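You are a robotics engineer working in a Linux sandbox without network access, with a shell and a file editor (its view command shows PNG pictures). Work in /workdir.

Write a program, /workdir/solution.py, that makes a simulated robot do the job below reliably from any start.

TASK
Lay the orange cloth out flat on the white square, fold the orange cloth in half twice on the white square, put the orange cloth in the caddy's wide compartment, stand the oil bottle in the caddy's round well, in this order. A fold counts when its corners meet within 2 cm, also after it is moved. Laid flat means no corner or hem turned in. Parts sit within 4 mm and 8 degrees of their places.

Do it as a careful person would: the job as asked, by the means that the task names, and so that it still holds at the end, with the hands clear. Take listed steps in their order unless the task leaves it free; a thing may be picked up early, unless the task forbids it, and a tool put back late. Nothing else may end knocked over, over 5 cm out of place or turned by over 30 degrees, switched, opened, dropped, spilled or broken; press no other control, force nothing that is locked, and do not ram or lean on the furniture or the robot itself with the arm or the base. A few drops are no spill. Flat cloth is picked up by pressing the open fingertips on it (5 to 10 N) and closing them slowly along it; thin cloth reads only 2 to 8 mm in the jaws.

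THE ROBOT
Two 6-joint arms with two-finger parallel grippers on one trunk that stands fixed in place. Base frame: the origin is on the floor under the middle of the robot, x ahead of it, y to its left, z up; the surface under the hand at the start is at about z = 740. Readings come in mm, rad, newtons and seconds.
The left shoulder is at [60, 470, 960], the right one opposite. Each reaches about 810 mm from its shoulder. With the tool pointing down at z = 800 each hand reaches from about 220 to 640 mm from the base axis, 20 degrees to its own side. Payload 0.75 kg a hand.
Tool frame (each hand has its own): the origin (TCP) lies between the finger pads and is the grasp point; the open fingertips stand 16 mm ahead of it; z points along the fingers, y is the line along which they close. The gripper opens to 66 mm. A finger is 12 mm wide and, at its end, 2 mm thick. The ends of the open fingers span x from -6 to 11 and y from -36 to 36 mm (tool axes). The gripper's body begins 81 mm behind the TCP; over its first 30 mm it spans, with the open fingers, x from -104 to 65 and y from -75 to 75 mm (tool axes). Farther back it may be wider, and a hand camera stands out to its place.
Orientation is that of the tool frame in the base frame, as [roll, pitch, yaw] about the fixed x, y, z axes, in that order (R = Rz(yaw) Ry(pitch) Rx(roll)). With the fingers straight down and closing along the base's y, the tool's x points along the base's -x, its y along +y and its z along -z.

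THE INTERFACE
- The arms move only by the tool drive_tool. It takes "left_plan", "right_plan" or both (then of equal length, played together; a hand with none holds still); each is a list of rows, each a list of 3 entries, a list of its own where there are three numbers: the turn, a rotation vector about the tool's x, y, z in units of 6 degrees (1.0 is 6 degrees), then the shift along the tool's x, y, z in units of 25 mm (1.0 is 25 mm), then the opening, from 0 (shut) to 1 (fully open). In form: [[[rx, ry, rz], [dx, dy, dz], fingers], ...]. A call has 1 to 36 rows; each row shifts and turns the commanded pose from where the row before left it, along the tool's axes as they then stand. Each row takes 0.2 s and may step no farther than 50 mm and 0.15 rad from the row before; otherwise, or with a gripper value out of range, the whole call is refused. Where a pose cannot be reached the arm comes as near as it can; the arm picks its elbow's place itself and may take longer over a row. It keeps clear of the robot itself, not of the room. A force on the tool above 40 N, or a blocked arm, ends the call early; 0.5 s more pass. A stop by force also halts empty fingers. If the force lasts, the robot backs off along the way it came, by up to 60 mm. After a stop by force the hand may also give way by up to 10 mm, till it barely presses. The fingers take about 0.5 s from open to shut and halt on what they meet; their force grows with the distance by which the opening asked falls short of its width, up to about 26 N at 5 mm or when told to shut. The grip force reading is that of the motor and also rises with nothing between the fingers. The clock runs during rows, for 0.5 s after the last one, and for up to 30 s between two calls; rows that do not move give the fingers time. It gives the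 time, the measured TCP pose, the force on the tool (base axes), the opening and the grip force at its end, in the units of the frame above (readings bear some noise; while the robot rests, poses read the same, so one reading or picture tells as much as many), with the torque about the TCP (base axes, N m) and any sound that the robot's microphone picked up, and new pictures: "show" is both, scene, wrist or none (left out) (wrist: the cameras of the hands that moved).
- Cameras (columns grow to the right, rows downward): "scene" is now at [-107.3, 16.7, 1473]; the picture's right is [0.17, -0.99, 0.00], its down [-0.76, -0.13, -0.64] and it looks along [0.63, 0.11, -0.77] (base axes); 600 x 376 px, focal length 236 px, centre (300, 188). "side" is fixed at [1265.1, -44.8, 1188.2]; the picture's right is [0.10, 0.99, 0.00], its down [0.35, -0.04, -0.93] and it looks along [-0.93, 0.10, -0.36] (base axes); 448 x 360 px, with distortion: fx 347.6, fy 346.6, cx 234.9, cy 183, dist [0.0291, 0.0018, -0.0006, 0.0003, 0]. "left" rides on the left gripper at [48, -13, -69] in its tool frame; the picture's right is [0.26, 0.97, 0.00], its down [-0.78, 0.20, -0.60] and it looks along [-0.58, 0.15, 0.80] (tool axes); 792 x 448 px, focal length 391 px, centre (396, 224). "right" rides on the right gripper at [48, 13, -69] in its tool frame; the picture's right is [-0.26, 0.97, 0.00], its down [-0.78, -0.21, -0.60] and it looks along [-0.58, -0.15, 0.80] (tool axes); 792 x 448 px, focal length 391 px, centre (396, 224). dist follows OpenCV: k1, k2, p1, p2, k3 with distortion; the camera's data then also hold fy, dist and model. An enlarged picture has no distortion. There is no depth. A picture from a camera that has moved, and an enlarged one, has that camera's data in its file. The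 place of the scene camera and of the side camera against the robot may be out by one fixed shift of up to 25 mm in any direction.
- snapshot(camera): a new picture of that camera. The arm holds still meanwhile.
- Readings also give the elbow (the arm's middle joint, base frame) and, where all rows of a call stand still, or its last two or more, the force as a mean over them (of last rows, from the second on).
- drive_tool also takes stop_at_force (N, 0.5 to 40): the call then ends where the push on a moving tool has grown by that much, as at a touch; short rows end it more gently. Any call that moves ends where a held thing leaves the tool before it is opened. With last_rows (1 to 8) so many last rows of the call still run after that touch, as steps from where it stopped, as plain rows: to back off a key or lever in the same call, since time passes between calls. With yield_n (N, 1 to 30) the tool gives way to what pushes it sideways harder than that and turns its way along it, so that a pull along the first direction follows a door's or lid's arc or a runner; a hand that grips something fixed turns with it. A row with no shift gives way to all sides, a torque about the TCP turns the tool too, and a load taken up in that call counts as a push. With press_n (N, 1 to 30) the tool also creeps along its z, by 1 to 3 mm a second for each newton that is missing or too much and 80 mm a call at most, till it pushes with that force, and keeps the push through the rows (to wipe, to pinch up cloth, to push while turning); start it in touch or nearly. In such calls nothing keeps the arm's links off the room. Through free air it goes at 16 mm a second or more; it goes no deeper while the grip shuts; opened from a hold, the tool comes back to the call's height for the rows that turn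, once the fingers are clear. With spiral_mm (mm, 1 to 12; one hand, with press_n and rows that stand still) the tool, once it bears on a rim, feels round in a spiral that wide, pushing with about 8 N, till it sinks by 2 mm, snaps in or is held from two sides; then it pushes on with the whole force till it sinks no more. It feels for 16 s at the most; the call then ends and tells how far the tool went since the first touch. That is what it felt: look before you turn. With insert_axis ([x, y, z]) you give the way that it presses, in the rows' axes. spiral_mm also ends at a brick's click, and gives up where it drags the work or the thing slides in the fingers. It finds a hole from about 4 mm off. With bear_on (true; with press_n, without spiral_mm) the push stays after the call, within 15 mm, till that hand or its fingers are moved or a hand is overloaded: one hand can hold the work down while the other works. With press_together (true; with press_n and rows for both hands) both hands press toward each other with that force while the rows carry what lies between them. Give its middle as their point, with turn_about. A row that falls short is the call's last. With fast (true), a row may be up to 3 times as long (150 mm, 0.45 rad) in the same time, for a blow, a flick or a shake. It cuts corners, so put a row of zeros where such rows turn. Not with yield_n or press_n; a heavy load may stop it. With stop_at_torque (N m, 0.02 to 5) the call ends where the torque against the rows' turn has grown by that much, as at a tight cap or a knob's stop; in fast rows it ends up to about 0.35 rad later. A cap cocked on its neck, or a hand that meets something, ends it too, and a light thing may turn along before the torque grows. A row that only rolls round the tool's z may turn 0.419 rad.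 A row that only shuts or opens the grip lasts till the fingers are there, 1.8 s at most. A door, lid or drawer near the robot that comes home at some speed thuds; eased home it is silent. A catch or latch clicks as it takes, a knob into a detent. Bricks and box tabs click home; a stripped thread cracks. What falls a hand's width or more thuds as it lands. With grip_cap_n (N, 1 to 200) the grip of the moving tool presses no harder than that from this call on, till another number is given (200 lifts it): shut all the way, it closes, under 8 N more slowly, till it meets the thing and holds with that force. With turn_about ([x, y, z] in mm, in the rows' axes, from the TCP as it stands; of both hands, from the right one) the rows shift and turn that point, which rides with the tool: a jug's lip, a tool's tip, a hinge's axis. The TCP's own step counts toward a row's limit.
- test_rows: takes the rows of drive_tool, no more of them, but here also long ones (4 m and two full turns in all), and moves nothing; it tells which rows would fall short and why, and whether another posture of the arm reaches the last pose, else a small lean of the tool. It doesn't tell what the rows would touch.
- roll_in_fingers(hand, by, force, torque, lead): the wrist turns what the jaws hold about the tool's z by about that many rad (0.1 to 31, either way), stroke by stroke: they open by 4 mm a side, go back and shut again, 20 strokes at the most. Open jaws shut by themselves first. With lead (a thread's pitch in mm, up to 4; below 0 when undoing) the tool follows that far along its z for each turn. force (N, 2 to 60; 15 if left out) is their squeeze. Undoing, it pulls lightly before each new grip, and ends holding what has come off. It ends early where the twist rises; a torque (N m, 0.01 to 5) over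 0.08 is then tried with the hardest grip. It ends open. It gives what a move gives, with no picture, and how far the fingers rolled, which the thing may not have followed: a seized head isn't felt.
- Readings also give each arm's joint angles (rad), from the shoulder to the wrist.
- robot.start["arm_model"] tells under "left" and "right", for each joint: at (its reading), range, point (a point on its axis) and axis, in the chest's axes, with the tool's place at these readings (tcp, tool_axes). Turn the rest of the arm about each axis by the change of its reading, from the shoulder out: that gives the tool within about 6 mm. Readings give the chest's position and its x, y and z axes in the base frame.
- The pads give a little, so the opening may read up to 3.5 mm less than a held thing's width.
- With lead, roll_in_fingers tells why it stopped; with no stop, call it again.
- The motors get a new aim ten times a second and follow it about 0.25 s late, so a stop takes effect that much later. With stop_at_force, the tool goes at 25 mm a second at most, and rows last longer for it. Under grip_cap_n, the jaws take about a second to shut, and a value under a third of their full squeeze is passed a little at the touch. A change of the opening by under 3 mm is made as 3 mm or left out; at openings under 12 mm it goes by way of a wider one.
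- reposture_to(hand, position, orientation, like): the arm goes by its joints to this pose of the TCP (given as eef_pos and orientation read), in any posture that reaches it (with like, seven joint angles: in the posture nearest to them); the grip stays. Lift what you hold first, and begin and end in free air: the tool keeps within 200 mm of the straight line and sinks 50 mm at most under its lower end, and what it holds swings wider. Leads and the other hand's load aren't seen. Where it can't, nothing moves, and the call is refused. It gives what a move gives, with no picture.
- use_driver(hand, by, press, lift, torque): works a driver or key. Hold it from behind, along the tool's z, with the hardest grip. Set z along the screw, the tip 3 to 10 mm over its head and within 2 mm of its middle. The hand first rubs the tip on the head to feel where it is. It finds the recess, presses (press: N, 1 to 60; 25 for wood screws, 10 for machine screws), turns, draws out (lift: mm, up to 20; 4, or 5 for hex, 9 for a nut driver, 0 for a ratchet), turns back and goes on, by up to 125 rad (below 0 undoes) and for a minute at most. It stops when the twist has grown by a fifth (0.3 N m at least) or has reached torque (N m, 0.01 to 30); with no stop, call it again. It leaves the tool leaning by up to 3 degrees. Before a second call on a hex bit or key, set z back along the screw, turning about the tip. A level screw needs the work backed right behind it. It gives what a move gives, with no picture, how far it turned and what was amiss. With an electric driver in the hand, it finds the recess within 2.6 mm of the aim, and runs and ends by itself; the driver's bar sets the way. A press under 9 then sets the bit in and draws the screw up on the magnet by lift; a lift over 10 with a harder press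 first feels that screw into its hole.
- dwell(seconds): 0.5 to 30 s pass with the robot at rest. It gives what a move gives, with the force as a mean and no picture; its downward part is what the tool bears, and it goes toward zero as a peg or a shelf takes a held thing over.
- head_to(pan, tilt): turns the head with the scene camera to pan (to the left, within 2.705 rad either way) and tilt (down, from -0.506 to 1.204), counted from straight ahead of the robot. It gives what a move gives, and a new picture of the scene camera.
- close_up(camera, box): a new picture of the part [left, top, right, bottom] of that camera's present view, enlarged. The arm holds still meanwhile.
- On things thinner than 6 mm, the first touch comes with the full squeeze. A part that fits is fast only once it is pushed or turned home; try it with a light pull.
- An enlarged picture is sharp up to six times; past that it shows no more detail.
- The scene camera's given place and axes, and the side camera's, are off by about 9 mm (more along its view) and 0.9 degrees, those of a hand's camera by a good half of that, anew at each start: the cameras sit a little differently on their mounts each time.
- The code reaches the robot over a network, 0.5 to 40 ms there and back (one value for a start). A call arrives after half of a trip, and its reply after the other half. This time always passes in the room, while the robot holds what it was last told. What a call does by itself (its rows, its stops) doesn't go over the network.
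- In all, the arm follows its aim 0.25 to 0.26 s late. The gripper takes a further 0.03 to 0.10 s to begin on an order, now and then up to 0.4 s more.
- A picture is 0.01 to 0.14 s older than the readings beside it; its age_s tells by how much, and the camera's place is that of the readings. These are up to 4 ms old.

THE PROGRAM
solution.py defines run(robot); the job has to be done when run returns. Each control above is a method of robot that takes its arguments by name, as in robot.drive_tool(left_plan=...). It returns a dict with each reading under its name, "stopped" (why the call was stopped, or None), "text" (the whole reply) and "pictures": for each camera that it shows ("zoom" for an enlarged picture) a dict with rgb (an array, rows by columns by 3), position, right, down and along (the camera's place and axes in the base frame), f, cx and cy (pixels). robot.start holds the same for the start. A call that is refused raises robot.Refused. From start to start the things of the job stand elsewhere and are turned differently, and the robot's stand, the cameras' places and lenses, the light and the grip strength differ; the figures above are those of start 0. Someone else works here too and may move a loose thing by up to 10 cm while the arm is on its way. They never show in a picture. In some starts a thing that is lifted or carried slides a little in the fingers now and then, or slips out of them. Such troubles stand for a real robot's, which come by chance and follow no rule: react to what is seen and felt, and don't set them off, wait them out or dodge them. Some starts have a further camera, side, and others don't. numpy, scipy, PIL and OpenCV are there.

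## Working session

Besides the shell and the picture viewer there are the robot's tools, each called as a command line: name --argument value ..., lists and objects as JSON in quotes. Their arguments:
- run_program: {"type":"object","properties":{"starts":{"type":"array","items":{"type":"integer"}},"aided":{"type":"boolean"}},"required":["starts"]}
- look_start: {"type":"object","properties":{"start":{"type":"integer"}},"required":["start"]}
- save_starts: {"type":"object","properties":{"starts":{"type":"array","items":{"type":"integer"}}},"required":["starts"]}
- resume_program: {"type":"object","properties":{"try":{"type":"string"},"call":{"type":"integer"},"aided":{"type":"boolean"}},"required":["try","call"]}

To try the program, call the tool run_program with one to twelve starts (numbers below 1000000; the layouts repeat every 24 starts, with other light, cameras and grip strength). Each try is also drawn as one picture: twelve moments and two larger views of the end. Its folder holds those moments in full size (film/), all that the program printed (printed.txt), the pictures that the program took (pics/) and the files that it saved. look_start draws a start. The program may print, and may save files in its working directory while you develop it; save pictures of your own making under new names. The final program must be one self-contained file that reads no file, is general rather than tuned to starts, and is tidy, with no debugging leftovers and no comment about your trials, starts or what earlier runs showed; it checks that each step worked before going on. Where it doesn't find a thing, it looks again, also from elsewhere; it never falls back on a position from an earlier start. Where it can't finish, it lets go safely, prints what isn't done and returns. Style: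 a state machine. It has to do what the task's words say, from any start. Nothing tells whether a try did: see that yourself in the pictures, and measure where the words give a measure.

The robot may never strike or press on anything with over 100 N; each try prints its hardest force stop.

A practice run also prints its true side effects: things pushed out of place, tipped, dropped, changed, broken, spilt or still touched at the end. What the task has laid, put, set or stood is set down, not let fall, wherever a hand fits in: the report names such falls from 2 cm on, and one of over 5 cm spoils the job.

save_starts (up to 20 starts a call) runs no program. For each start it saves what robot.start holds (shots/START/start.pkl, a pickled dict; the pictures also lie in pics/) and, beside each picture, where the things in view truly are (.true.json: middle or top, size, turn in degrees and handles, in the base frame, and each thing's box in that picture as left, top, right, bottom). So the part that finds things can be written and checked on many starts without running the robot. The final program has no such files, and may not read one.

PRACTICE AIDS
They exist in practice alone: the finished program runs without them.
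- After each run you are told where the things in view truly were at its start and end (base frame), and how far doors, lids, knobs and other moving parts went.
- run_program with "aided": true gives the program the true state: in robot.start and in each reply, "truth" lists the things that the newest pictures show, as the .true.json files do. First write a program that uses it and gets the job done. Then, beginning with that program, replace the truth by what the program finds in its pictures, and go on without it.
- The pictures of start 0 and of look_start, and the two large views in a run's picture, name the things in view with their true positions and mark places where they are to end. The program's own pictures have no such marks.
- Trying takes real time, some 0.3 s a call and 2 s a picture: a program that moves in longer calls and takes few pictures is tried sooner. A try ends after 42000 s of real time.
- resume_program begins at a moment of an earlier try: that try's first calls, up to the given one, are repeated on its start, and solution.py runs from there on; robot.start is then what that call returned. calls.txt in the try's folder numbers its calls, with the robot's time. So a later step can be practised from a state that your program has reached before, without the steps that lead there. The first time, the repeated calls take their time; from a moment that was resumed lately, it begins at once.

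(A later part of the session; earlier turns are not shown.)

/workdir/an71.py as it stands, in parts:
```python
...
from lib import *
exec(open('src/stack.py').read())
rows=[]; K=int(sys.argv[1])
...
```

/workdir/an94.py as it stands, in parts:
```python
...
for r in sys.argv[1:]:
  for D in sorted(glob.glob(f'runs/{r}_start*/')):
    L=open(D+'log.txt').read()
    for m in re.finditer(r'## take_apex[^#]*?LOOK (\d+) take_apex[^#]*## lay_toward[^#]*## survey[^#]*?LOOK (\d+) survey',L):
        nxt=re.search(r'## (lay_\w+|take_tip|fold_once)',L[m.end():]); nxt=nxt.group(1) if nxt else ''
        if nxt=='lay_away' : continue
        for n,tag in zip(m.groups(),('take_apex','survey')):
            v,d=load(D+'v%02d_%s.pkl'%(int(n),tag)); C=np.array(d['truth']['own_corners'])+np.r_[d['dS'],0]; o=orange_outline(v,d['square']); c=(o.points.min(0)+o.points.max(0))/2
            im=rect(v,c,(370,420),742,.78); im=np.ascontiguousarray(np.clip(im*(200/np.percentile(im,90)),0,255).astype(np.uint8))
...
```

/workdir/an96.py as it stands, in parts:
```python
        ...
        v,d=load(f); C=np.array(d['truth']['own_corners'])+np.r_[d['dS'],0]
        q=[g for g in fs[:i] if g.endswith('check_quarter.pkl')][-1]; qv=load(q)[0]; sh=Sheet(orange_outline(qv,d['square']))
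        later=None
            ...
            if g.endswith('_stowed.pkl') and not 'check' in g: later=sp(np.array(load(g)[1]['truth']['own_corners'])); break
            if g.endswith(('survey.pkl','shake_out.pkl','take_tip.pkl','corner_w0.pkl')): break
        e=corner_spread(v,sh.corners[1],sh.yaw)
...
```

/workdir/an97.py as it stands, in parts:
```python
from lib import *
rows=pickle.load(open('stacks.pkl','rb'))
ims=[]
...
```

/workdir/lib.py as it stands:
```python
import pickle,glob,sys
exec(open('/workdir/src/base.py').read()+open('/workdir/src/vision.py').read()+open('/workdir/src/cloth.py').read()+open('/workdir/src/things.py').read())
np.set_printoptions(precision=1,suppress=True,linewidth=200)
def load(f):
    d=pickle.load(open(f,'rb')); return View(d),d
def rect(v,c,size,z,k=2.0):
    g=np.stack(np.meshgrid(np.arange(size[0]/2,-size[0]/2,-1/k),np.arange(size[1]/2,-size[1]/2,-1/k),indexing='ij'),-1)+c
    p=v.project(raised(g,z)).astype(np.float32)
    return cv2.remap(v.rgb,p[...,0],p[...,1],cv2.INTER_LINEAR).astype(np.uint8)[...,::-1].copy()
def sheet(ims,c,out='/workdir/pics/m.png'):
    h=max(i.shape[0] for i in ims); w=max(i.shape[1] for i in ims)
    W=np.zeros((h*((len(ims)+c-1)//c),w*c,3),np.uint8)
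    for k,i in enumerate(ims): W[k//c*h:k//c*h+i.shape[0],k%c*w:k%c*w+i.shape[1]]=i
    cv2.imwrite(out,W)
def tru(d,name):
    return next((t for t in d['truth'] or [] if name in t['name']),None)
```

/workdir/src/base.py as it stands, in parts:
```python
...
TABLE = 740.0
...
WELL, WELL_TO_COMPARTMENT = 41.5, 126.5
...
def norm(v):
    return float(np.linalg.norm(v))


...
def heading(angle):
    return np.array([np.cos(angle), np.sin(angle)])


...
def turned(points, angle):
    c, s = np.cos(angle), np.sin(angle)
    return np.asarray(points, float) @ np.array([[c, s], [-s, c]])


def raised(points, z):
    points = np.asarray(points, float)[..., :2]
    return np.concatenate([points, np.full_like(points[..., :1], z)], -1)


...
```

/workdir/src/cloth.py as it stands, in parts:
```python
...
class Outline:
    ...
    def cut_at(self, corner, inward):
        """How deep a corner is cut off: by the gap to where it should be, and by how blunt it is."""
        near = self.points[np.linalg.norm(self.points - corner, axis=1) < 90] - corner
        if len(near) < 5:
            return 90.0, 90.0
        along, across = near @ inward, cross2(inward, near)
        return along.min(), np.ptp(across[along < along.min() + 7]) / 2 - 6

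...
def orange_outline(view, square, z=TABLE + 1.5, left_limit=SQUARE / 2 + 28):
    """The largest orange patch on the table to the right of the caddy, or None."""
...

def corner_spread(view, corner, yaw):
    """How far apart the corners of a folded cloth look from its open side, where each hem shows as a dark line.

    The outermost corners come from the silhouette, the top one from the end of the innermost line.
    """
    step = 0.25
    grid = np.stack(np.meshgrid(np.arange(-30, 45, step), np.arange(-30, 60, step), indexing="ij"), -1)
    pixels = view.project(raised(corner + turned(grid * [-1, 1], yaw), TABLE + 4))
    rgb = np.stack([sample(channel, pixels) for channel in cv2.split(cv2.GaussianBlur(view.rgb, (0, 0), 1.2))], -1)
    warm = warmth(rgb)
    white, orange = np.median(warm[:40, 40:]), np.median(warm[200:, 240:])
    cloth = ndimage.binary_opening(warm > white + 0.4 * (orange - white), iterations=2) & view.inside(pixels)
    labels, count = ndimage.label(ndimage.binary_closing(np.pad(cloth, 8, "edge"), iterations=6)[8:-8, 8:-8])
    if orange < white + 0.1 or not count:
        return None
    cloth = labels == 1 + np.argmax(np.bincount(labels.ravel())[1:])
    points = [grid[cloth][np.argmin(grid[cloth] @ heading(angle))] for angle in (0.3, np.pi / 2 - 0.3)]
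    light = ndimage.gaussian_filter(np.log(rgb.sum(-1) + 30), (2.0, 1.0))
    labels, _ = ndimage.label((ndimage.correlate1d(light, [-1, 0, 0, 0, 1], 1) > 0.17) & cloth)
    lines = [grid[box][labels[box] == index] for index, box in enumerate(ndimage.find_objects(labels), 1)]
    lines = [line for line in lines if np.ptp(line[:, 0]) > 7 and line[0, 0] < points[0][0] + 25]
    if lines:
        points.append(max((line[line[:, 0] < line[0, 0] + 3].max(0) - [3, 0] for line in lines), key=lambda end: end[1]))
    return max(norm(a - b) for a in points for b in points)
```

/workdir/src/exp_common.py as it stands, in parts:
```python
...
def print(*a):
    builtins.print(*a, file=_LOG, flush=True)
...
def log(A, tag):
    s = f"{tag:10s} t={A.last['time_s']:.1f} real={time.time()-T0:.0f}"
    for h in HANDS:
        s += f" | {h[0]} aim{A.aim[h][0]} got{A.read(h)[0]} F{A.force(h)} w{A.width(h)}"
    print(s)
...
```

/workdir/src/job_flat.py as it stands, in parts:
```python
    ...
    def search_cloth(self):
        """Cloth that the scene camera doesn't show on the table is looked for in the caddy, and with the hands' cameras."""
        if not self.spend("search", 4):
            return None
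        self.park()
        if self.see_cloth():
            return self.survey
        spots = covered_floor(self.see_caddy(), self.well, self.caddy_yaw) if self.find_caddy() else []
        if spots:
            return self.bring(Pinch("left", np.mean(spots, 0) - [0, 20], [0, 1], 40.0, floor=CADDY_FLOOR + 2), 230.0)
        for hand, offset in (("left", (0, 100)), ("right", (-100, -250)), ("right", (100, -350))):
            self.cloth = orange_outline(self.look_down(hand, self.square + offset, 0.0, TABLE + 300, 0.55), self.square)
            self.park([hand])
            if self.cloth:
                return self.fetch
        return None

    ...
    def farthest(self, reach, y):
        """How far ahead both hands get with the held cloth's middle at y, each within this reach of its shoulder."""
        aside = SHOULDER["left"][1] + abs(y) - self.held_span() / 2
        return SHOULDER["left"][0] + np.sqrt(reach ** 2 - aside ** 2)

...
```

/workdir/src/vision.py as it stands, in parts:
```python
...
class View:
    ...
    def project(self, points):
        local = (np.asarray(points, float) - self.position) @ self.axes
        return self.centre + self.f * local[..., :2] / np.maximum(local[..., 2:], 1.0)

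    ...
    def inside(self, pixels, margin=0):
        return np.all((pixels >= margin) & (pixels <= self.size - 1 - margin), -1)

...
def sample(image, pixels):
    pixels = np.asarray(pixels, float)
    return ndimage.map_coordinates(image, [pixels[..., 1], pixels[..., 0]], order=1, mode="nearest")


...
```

View /workdir/pics/m.png

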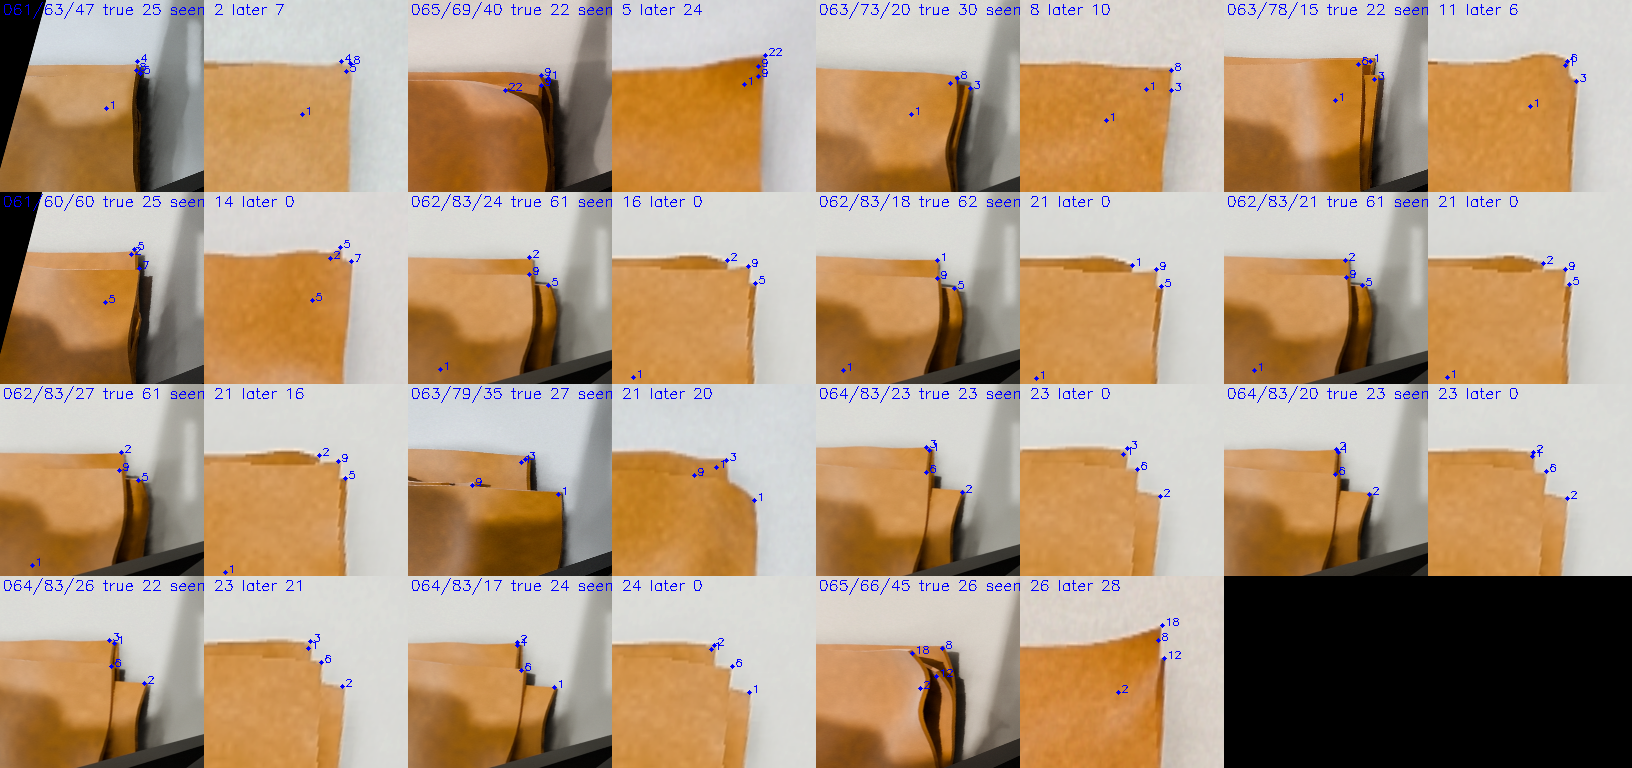

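```bash
cd /workdir; cat an94.py; cat > an98.py <<'EOF'
# apex quality at take_apex against what followed
from lib import *
import re
rows=[]
for r in sys.argv[1:]:
  for D in sorted(glob.glob(f'runs/{r}_start*/')):
    L=open(D+'log.txt').read().split('\n')
    st=[(i,l.split()[1],float(l.split()[2])) for i,l in enumerate(L) if l.startswith('## ')]
    for k,(i,name,t) in enumerate(st):
        if name!='take_apex' or k+1>=len(st) or st[k+1][1]!='lay_toward': continue
        n=next(int(l.split()[1]) for l in L[i:] if l.startswith('LOOK'))
        v,d=load(D+'v%02d_take_apex.pkl'%n); o=orange_outline(v,d['square']); C=np.array(d['truth']['own_corners'])+np.r_[d['dS'],0]
        ap=o.farthest(o.points@heading(np.pi+.25)); dist=np.linalg.norm(C[:,:2]-ap.place,axis=1); j=np.argmin(dist)
        gap,blunt=o.cut_at(ap.place,ap.inward)
        seq=[]; sp=None
        for i2,n2,t2 in st[k+1:]:
            if n2 in('lay_toward','lay_away'): seq.append(n2[4].upper())
            if n2 in('take_tip',): seq.append('x'); break
            if n2=='check_quarter':
                sp=eval(next(l for l in L[i2:] if 'SPREAD' in l).split('quarter')[1])[-1]; break
        ntip=sum(1 for s in st[:k] if s[1] in('take_tip','shake_out'))
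        rows.append((dist[j],'%s/%s d%2d z%2d d2 %3d ang%3d cn%.2f blunt%4.1f tips%d %s %s'%(r,D[14:-1],dist[j],C[j,2]-740,np.sort(dist)[1],np.degrees(ap.angle),ap.cornerness,blunt,ntip,''.join(seq),sp)))
rows.sort(); print('\n'.join(r[1] for r in rows))
EOF
python3 an98.py 063 064 065
```

```text
# apex picture and the outcome of the first lay after it
from lib import *
import re
ims=[]
for r in sys.argv[1:]:
  for D in sorted(glob.glob(f'runs/{r}_start*/')):
    L=open(D+'log.txt').read()
    for m in re.finditer(r'## take_apex[^#]*?LOOK (\d+) take_apex[^#]*## lay_toward[^#]*## survey[^#]*?LOOK (\d+) survey',L):
        nxt=re.search(r'## (lay_\w+|take_tip|fold_once)',L[m.end():]); nxt=nxt.group(1) if nxt else ''
        if nxt=='lay_away' : continue
        for n,tag in zip(m.groups(),('take_apex','survey')):
            v,d=load(D+'v%02d_%s.pkl'%(int(n),tag)); C=np.array(d['truth']['own_corners'])+np.r_[d['dS'],0]; o=orange_outline(v,d['square']); c=(o.points.min(0)+o.points.max(0))/2
            im=rect(v,c,(370,420),742,.78); im=np.ascontiguousarray(np.clip(im*(200/np.percentile(im,90)),0,255).astype(np.uint8))
            for p in C:
                g=v.on_plane(v.project(p),742); cv2.circle(im,(int((c[1]+210-g[1])*.78),int((c[0]+185-g[0])*.78)),2,(255,0,0),-1)
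            cv2.putText(im,D[5:8]+'/'+D[14:-1]+' '+n+' '+nxt,(2,14),0,.5,(255,0,0),1); ims.append(im)
sheet(ims,6); print(len(ims))
065/62 d 0 z 2 d2  11 ang 87 cn1.00 blunt 1.3 tips1 TA 19
063/81 d 0 z 1 d2  55 ang 88 cn1.00 blunt 1.0 tips3 T 19
065/70 d 0 z 8 d2 127 ang 81 cn0.86 blunt 6.2 tips4 TAA 10
064/76 d 0 z 2 d2 121 ang 89 cn1.00 blunt 1.3 tips2 TA 18
064/77 d 0 z 3 d2 122 ang 88 cn1.00 blunt 1.6 tips4 TA 11
065/69 d 0 z 1 d2 110 ang 87 cn1.00 blunt 1.4 tips6 TAA 22
063/76 d 0 z 3 d2 151 ang 90 cn1.00 blunt 1.5 tips2 TA 11
063/82 d 0 z 1 d2 112 ang 88 cn1.00 blunt 0.5 tips2 TA 14
063/79 d 0 z 1 d2  61 ang 96 cn0.95 blunt 2.4 tips3 TTA 27
065/65 d 0 z 4 d2 129 ang 95 cn1.00 blunt 1.8 tips6 TA 17
063/80 d 0 z 7 d2  79 ang 98 cn0.82 blunt 7.1 tips4 T 18
063/77 d 0 z 3 d2  51 ang 88 cn1.00 blunt 1.4 tips3 TA 8
063/78 d 1 z 1 d2  23 ang 92 cn0.60 blunt 0.3 tips1 T 22
064/72 d 1 z 1 d2 191 ang 84 cn1.00 blunt 0.5 tips4 TAA 7
064/73 d 1 z 1 d2  54 ang 89 cn1.00 blunt 0.3 tips1 TA 20
065/64 d 1 z 5 d2 220 ang 89 cn1.00 blunt 2.7 tips1 TTA 18
063/80 d 1 z 7 d2  83 ang 96 cn0.97 blunt 3.9 tips3 TA 32
065/61 d 1 z 4 d2  50 ang 90 cn0.98 blunt 2.5 tips5 TA 19
065/67 d 1 z 1 d2 121 ang 89 cn1.00 blunt 1.1 tips1 TA 11
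063/74 d 1 z11 d2 171 ang 96 cn0.97 blunt 4.9 tips1 TAA 16
064/80 d 1 z 1 d2  78 ang 89 cn1.00 blunt 2.3 tips2 TA 17
063/73 d 1 z 5 d2  57 ang 90 cn1.00 blunt 2.4 tips1 TAA 30
065/63 d 1 z 2 d2  70 ang 98 cn0.84 blunt 1.8 tips3 TAA 13
063/72 d 1 z 1 d2  25 ang 91 cn1.00 blunt 0.4 tips2 TA 15
065/60 d 1 z 1 d2  73 ang 92 cn1.00 blunt 1.2 tips4 TA None
065/61 d 1 z 5 d2 144 ang 88 cn0.96 blunt 6.0 tips3 TAA 18
065/67 d 1 z 1 d2  72 ang 90 cn1.00 blunt 1.4 tips2 TA 6
065/70 d 1 z10 d2 110 ang 95 cn1.00 blunt 4.8 tips1 TT 12
064/78 d 1 z 3 d2 102 ang 96 cn0.96 blunt 1.5 tips2 TA 17
063/81 d 1 z 3 d2 161 ang 88 cn1.00 blunt 1.7 tips1 Tx None
064/74 d 2 z 1 d2  96 ang 99 cn0.46 blunt 2.8 tips1 TA 13
065/68 d 2 z 5 d2  33 ang 95 cn1.00 blunt 2.8 tips3 TA 27
064/81 d 2 z 1 d2 162 ang 88 cn1.00 blunt 1.3 tips1 TA 14
065/68 d 2 z 1 d2 236 ang 95 cn1.00 blunt 1.4 tips6 TA 12
064/75 d 2 z 3 d2 105 ang 81 cn1.00 blunt 2.4 tips7 TA 11
065/64 d 2 z 1 d2 200 ang 95 cn1.00 blunt 0.4 tips4 TA 21
064/82 d 2 z 9 d2 153 ang 96 cn0.93 blunt 4.9 tips2 TAA 21
064/82 d 3 z 5 d2  77 ang 82 cn0.82 blunt 0.4 tips3 TA 20
065/60 d 3 z11 d2 209 ang 96 cn0.93 blunt 7.0 tips1 TTx None
063/80 d 3 z 4 d2 267 ang 96 cn0.97 blunt 1.3 tips6 T None
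065/63 d 3 z 1 d2  29 ang102 cn0.38 blunt 0.9 tips2 TA 11
063/79 d 3 z 5 d2 199 ang 95 cn1.00 blunt 3.4 tips2 T 25
065/69 d 4 z 1 d2  53 ang114 cn0.03 blunt26.3 tips5 Tx None
064/79 d 4 z10 d2 126 ang101 cn0.65 blunt 5.9 tips2 TA 19
065/71 d 4 z10 d2  28 ang102 cn0.56 blunt 6.8 tips2 TA 7
065/62 d 6 z12 d2  92 ang105 cn0.38 blunt 4.1 tips2 TA 7
065/65 d16 z 1 d2 130 ang119 cn0.04 blunt 8.2 tips3 TT 20
065/60 d24 z17 d2 200 ang137 cn0.05 blunt 9.5 tips3 TAA 32
065/71 d27 z 1 d2 106 ang131 cn0.05 blunt10.3 tips3 TTAA None
065/66 d32 z 1 d2  83 ang138 cn0.05 blunt 9.3 tips2 TTAAAAT 26
064/83 d35 z 1 d2  94 ang134 cn0.04 blunt13.3 tips1 TA 24
063/83 d40 z 1 d2  97 ang137 cn0.02 blunt22.0 tips1 TA 10
064/80 d41 z 1 d2 100 ang131 cn0.05 blunt 7.2 tips7 TT 18
063/75 d58 z13 d2 111 ang137 cn0.02 blunt40.2 tips2 TAA 14
064/75 d106 z23 d2 125 ang137 cn0.02 blunt 4.8 tips2 Tx None
```

```bash
cd /workdir
cat > an99.py <<'EOF'
from lib import *
import inspect
src=open('src/cloth.py').read(); src=src[src.index('def corner_spread'):].replace('return max(norm(a - b) for a in points for b in points)','return points').replace('corner_spread','corner_points'); exec(src)
rows=pickle.load(open('stacks.pkl','rb')); out=[]; last=None
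for r in rows:
    if last is not None and r['name'][:6]==last['name'][:6] and int(r['name'][7:])-int(last['name'][7:])<=4: last=r; continue
    last=r
    P=corner_points(load(r['f'])[0],r['corner'],r['yaw'])
    if P is None: continue
    P=np.array(P); r['P']=P
    e=max(np.hypot(a[0]-b[0],max(abs(a[1]-b[1])-7,0)) for a in P for b in P); e=np.hypot(e,7)
    C=r['C']; xy=max(norm(a[:2]-b[:2]) for a in C for b in C)
    out.append((e,r,xy))
out.sort(key=lambda o:o[0])
for e,r,xy in out:
    if e>12 or r['true']>19.5: print('%-10s e%3d seen%3d true%3d xy%3d later%3d zmax%3d'%(r['name'],e,r['seen'],r['true'],xy,r['later'] or 0,r['C'][:,2].max()-740),r['P'].round().astype(int).tolist(),'BAD' if r['true']>20.4 else '')
print(len(out), sorted(int(r['C'][:,2].max()-740) for e,r,xy in out))
EOF
python3 an99.py
```

```text
061/63/47  e  7 seen  2 true 25 xy 25 later  7 zmax  8 [[1, 4], [2, 2], [0, 5]] BAD
065/69/40  e  7 seen  5 true 22 xy  7 later 24 zmax 22 [[5, 5], [8, 1], [5, 6]] BAD
063/73/20  e  8 seen  8 true 30 xy 30 later 10 zmax  8 [[6, 2], [10, -4], [6, 2]] BAD
065/65/21  e  9 seen 13 true 20 xy 19 later 18 zmax 12 [[14, -1], [14, -2], [14, 12]] 
064/79/18  e 10 seen  8 true 19 xy 19 later 18 zmax  5 [[4, 2], [11, -2], [5, 2]] 
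064/73/16  e 11 seen 15 true 20 xy 20 later  0 zmax  9 [[7, -4], [8, -5], [6, 11]] 
063/78/15  e 11 seen 11 true 22 xy 22 later  6 zmax  6 [[-2, -1], [7, -6], [1, 4]] BAD
063/77/24  e 12 seen 14 true  8 xy  7 later  9 zmax 12 [[3, 6], [13, 0], [7, 13]] 
065/71/19  e 12 seen 15 true  7 xy  6 later  5 zmax  8 [[4, 9], [12, -4], [4, 10]] 
065/70/18  e 12 seen 16 true 12 xy  7 later 11 zmax 12 [[4, 8], [8, -3], [3, 13]] 
065/61/27  e 12 seen 15 true 18 xy 17 later 18 zmax 11 [[4, 10], [14, -3], [8, 9]] 
062/77/38  e 13 seen 16 true  9 xy  9 later  9 zmax  8 [[4, 5], [15, -3], [6, 11]] 
061/65/45  e 13 seen 17 true 13 xy  9 later 14 zmax 13 [[5, 4], [6, 2], [13, 19]] 
065/68/44  e 14 seen 18 true 12 xy  6 later 19 zmax 13 [[5, 4], [10, -2], [5, 16]] 
061/64/54  e 14 seen 19 true 13 xy  4 later 15 zmax 14 [[6, -3], [8, -6], [4, 12]] 
061/60/60  e 14 seen 14 true 25 xy 25 later  0 zmax  7 [[-1, 4], [12, -2], [-2, 5]] BAD
061/67/17  e 14 seen 18 true 12 xy 10 later  0 zmax  8 [[-1, 10], [10, -3], [-1, 12]] 
064/78/21  e 14 seen 19 true 17 xy 17 later 14 zmax 12 [[8, -1], [11, -6], [6, 13]] 
062/73/26  e 14 seen 20 true 14 xy 14 later  0 zmax 10 [[8, 0], [9, -1], [12, 19]] 
061/71/23  e 15 seen 20 true 14 xy 13 later  0 zmax 13 [[6, -2], [8, -3], [7, 17]] 
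063/81/23  e 15 seen 19 true 19 xy 19 later  0 zmax  4 [[1, 14], [9, -4], [6, 10]] 
065/67/17  e 15 seen 19 true 11 xy  7 later  9 zmax 11 [[2, 16], [8, -1], [1, 18]] 
061/61/27  e 15 seen 19 true 19 xy 19 later  0 zmax  9 [[5, 20], [15, 4], [5, 22]] 
065/64/21  e 15 seen 18 true 18 xy 18 later 13 zmax 11 [[3, 12], [16, 0], [3, 13]] 
063/74/21  e 16 seen 20 true 16 xy 15 later  0 zmax  7 [[8, 19], [16, 1], [8, 20]] 
064/77/22  e 16 seen 19 true 11 xy 10 later  0 zmax  6 [[7, 8], [19, -3], [7, 12]] 
061/69/62  e 17 seen 21 true 16 xy 15 later 13 zmax 13 [[3, 14], [13, -1], [3, 18]] 
064/80/48  e 17 seen 20 true 18 xy 17 later 82 zmax 10 [[2, 15], [16, 0], [8, 6]] 
063/75/23  e 18 seen 24 true 14 xy 10 later 15 zmax 15 [[8, 1], [13, -1], [7, 22]] 
063/79/35  e 19 seen 21 true 27 xy 26 later 20 zmax  9 [[4, 10], [20, -4], [4, 12]] BAD
063/82/21  e 19 seen 24 true 14 xy 13 later  0 zmax 12 [[10, 4], [13, 1], [8, 25]] 
062/83/18  e 19 seen 21 true 62 xy 61 later  0 zmax  9 [[3, 10], [20, -2], [10, 10]] BAD
065/65/51  e 19 seen 25 true 17 xy 14 later 12 zmax 11 [[7, -5], [7, -5], [2, 20]] 
062/74/22  e 20 seen 26 true 18 xy  9 later  0 zmax 18 [[8, -3], [8, -4], [7, 22]] 
062/79/20  e 20 seen 26 true 19 xy 19 later  0 zmax 11 [[0, 16], [9, -2], [2, 23]] 
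064/80/21  e 21 seen 27 true 17 xy 16 later  0 zmax 16 [[13, -2], [13, -2], [8, 24]] 
064/83/17  e 21 seen 24 true 24 xy 24 later  0 zmax  6 [[3, 14], [21, -2], [4, 15]] BAD
063/72/20  e 21 seen 25 true 15 xy 14 later 12 zmax  9 [[2, 9], [23, -2], [9, 20]] 
065/66/45  e 22 seen 26 true 26 xy 22 later 28 zmax 18 [[3, 8], [18, 0], [5, 22]] BAD
065/61/53  e 22 seen 24 true 19 xy 18 later 18 zmax 11 [[4, 10], [24, -2], [7, 10]] 
062/78/16  e 22 seen 26 true 15 xy 14 later  0 zmax 11 [[0, 13], [18, -5], [0, 14]] 
062/72/51  e 23 seen 27 true 36 xy 36 later  0 zmax  5 [[6, 23], [23, 2], [8, 22]] BAD
065/64/49  e 23 seen 29 true 21 xy 20 later  0 zmax  8 [[6, -1], [7, -2], [2, 27]] BAD
063/80/38  e 23 seen 29 true 18 xy 12 later  0 zmax 16 [[0, 0], [7, -4], [-2, 24]] 
064/82/24  e 25 seen 31 true 21 xy 20 later  0 zmax 12 [[4, 6], [15, 1], [8, 32]] BAD
063/79/16  e 26 seen 31 true 25 xy 25 later  0 zmax 10 [[2, 24], [14, -4], [2, 25]] BAD
062/82/27  e 26 seen 29 true 27 xy 24 later  0 zmax 15 [[2, -3], [3, -4], [24, 18]] BAD
061/64/22  e 27 seen 30 true 25 xy 23 later  0 zmax  9 [[2, 15], [24, -4], [2, 16]] BAD
064/82/40  e 27 seen 33 true 20 xy 20 later  0 zmax 13 [[1, 18], [17, 2], [8, 34]] 
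062/81/15  e 27 seen 33 true 52 xy 52 later  0 zmax  7 [[8, 3], [9, 3], [3, 36]] BAD
065/68/22  e 28 seen 30 true 27 xy 26 later  0 zmax  7 [[7, 17], [32, 0], [9, 17]] BAD
065/62/17  e 28 seen 32 true 19 xy 17 later  0 zmax 13 [[4, 30], [25, 4], [11, 16]] 
065/60/36  e 28 seen 34 true 32 xy 32 later  0 zmax 12 [[1, 8], [2, 6], [7, 41]] BAD
062/81/49  e 28 seen 33 true 30 xy 30 later  0 zmax 15 [[11, 28], [30, 2], [11, 30]] BAD
061/62/72  e 29 seen 34 true 61 xy 60 later 49 zmax 10 [[11, 9], [18, -4], [6, 28]] BAD
063/80/24  e 31 seen 35 true 32 xy 31 later  0 zmax  8 [[0, 22], [26, 2], [2, 28]] BAD
062/78/43  e 31 seen 36 true 27 xy 24 later  0 zmax 12 [[7, 4], [24, -4], [6, 28]] BAD
061/66/47  e 31 seen 38 true 28 xy 28 later 31 zmax 10 [[0, 4], [5, -2], [8, 36]] BAD
062/80/26  e 32 seen 38 true 33 xy 30 later  0 zmax 15 [[16, 4], [24, 0], [8, 35]] BAD
061/71/63  e 35 seen 40 true 41 xy 41 later  0 zmax 10 [[12, 26], [36, -5], [11, 26]] BAD
061/70/53  e 41 seen 46 true 39 xy 39 later  0 zmax 12 [[6, 14], [29, -2], [5, 38]] BAD
061/65/23  e 48 seen 54 true 45 xy 44 later  0 zmax  8 [[3, 28], [24, 0], [6, 51]] BAD
061/68/39  e 48 seen 55 true 27 xy 27 later 22 zmax  9 [[7, 6], [14, -3], [16, 52]] BAD
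86 [4, 5, 5, 5, 5, 6, 6, 6, 6, 6, 6, 7, 7, 7, 7, 7, 7, 7, 8, 8, 8, 8, 8, 8, 8, 8, 8, 8, 8, 8, 9, 9, 9, 9, 9, 9, 9, 9, 9, 9, 10, 10, 10, 10, 10, 10, 10, 10, 10, 10, 11, 11, 11, 11, 11, 11, 11, 11, 12, 12, 12, 12, 12, 12, 12, 12, 12, 12, 13, 13, 13, 13, 13, 13, 14, 15, 15, 15, 15, 15, 16, 16, 16, 18, 18, 22]
```

```bash
cd /workdir; grep -n "def warmth" -A6 src/*.py | head -12; cat > src/stack.py <<'EOF'
def corner_spread(view, corner, yaw, floor=TABLE, show=None):
    """How far apart the corners of a folded cloth lie, seen from its open side, where each hem shows as a dark line.

    The outermost corners come from the silhouette, the top one from the end of the innermost line.
    """
    step, height = 0.25, 7.0
    grid = np.stack(np.meshgrid(np.arange(-24, 45, step), np.arange(-24, 60, step), indexing="ij"), -1)
    pixels = view.project(raised(corner + turned(grid * [-1, 1], yaw), floor + 4))
    rgb = np.stack([sample(channel, pixels) for channel in cv2.split(cv2.GaussianBlur(view.rgb, (0, 0), 1.2))], -1)
    red = np.log((rgb[..., 0] + 6) / (rgb[..., 1] + 6))
    light = ndimage.gaussian_filter(np.log(rgb.sum(-1) + 30), (2.0, 1.0))
    shade = np.median(light[176:, 216:]) - light
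    ground, orange = np.median(red[:24, 96:]), np.median(red[176:, 216:])
    cloth = ndimage.binary_opening(red > ground + (0.45 + np.clip(0.3 * shade, 0, 0.4)) * (orange - ground), iterations=2) & view.inside(pixels)
    labels, count = ndimage.label(ndimage.binary_closing(np.pad(cloth, 8, "edge"), iterations=6)[8:-8, 8:-8])
    if orange < ground + 0.05 or not count:
        return None
    cloth = labels == 1 + np.argmax(np.bincount(labels.ravel())[1:])
    points = [grid[cloth][np.argmin(grid[cloth] @ heading(angle))] for angle in (0.3, np.pi / 2 - 0.3)]
    edges = (ndimage.correlate1d(light, [-1, 0, 0, 0, 1], 1) > 0.17) & cloth
    labels, _ = ndimage.label(edges)
    lines = [grid[box][labels[box] == index] for index, box in enumerate(ndimage.find_objects(labels), 1)]
    lines = [line for line in lines if np.ptp(line[:, 0]) > 7 and line[0, 0] < points[0][0] + 25]
    if lines:
        points.append(max((line[line[:, 0] < line[0, 0] + 3].max(0) - [3, 0] for line in lines), key=lambda end: end[1]))
    if show: show(rgb, cloth, edges, points)
    sight = raised(corner, floor) - view.position
    parallax = height * norm(sight[:2]) / -sight[2]
    return max(norm([a[0] - b[0], max(abs(a[1] - b[1]) - parallax, 0.0), height]) for a in points for b in points)
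EOF
cat > an100.py <<'EOF'
# an100.py PATTERN RUNS: src/stack.py on caddy or square views
from lib import *
exec(open('src/stack.py').read())
rows=[]; Q={r['f']:r for r in pickle.load(open('stacks.pkl','rb'))}
for r in sys.argv[2:]:
    for f in sorted(glob.glob(f'runs/{r}_start*/v*{sys.argv[1]}.pkl')):
        v,d=load(f); C=np.array(d['truth']['own_corners']); im=[None]
        def show(rgb,cl,e,pts):
            i=np.ascontiguousarray(np.clip(rgb*200/np.percentile(rgb,90),0,255).astype(np.uint8)[...,::-1]); i[e]=i[e]*.5+[0,127,0]; i[cl^ndimage.binary_erosion(cl,iterations=2)]=[255,255,0]
            for p in pts: cv2.circle(i,(int((p[1]+24)*4),int((p[0]+24)*4)),5,(255,0,0),-1)
            im[0]=cv2.resize(i[:,::-1],None,fx=.65,fy=.65,interpolation=cv2.INTER_AREA)
        if 'caddy' in f: e=corner_spread(v,d['well']+turned(np.array([72-WELL_TO_COMPARTMENT,-66]),d['caddy_yaw']),d['caddy_yaw'],746,show)
        else: e=corner_spread(v,Q[f]['corner'],Q[f]['yaw'],740,show)
        s=max(norm(a-b) for a in C for b in C)
        if im[0] is None: print(f,'none'); continue
        cv2.putText(im[0],'%s/%s true %d seen %d'%(f[5:8],f[14:16],s,e),(2,14),0,.5,(255,0,0),1); rows.append((s,e,im[0]))
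rows.sort(key=lambda r:-r[0]); print(' '.join('%d:%d'%r[:2] for r in rows)); sheet([r[2] for r in rows][:35],7)
EOF
python3 an100.py caddy_w0 062 063 064; cp pics/m.png pics/m1.png; python3 an100.py caddy_w2 065
```

```text
src/vision.py:56:def warmth(rgb):
src/vision.py-57-    return (rgb[..., 0] - rgb[..., 2]) / (rgb[..., 0] + rgb[..., 2] + 6.0)
src/vision.py-58-
src/vision.py-59-
src/vision.py-60-def square_rim(view, middle, slack=90.0, z=TABLE):
src/vision.py-61-    """Pixels on the border between the white square and the wood."""
src/vision.py-62-    rgb = cv2.GaussianBlur(view.rgb, (0, 0), 1.0)
runs/062_start79/v42_caddy_w0.pkl none
82:41 27:29 26:19 22:24 21:12 20:7 18:8 16:14 15:14 15:23 15:7 14:16 13:42 13:18 12:19 12:13 10:7 10:37 9:16 9:23 9:11 8:12 8:11 7:14 7:24 6:8
28:15 24:19 19:21 18:17 18:9 18:7 13:12 12:7 11:28 10:9 10:31 9:10 8:16 8:24 7:16 5:13
```

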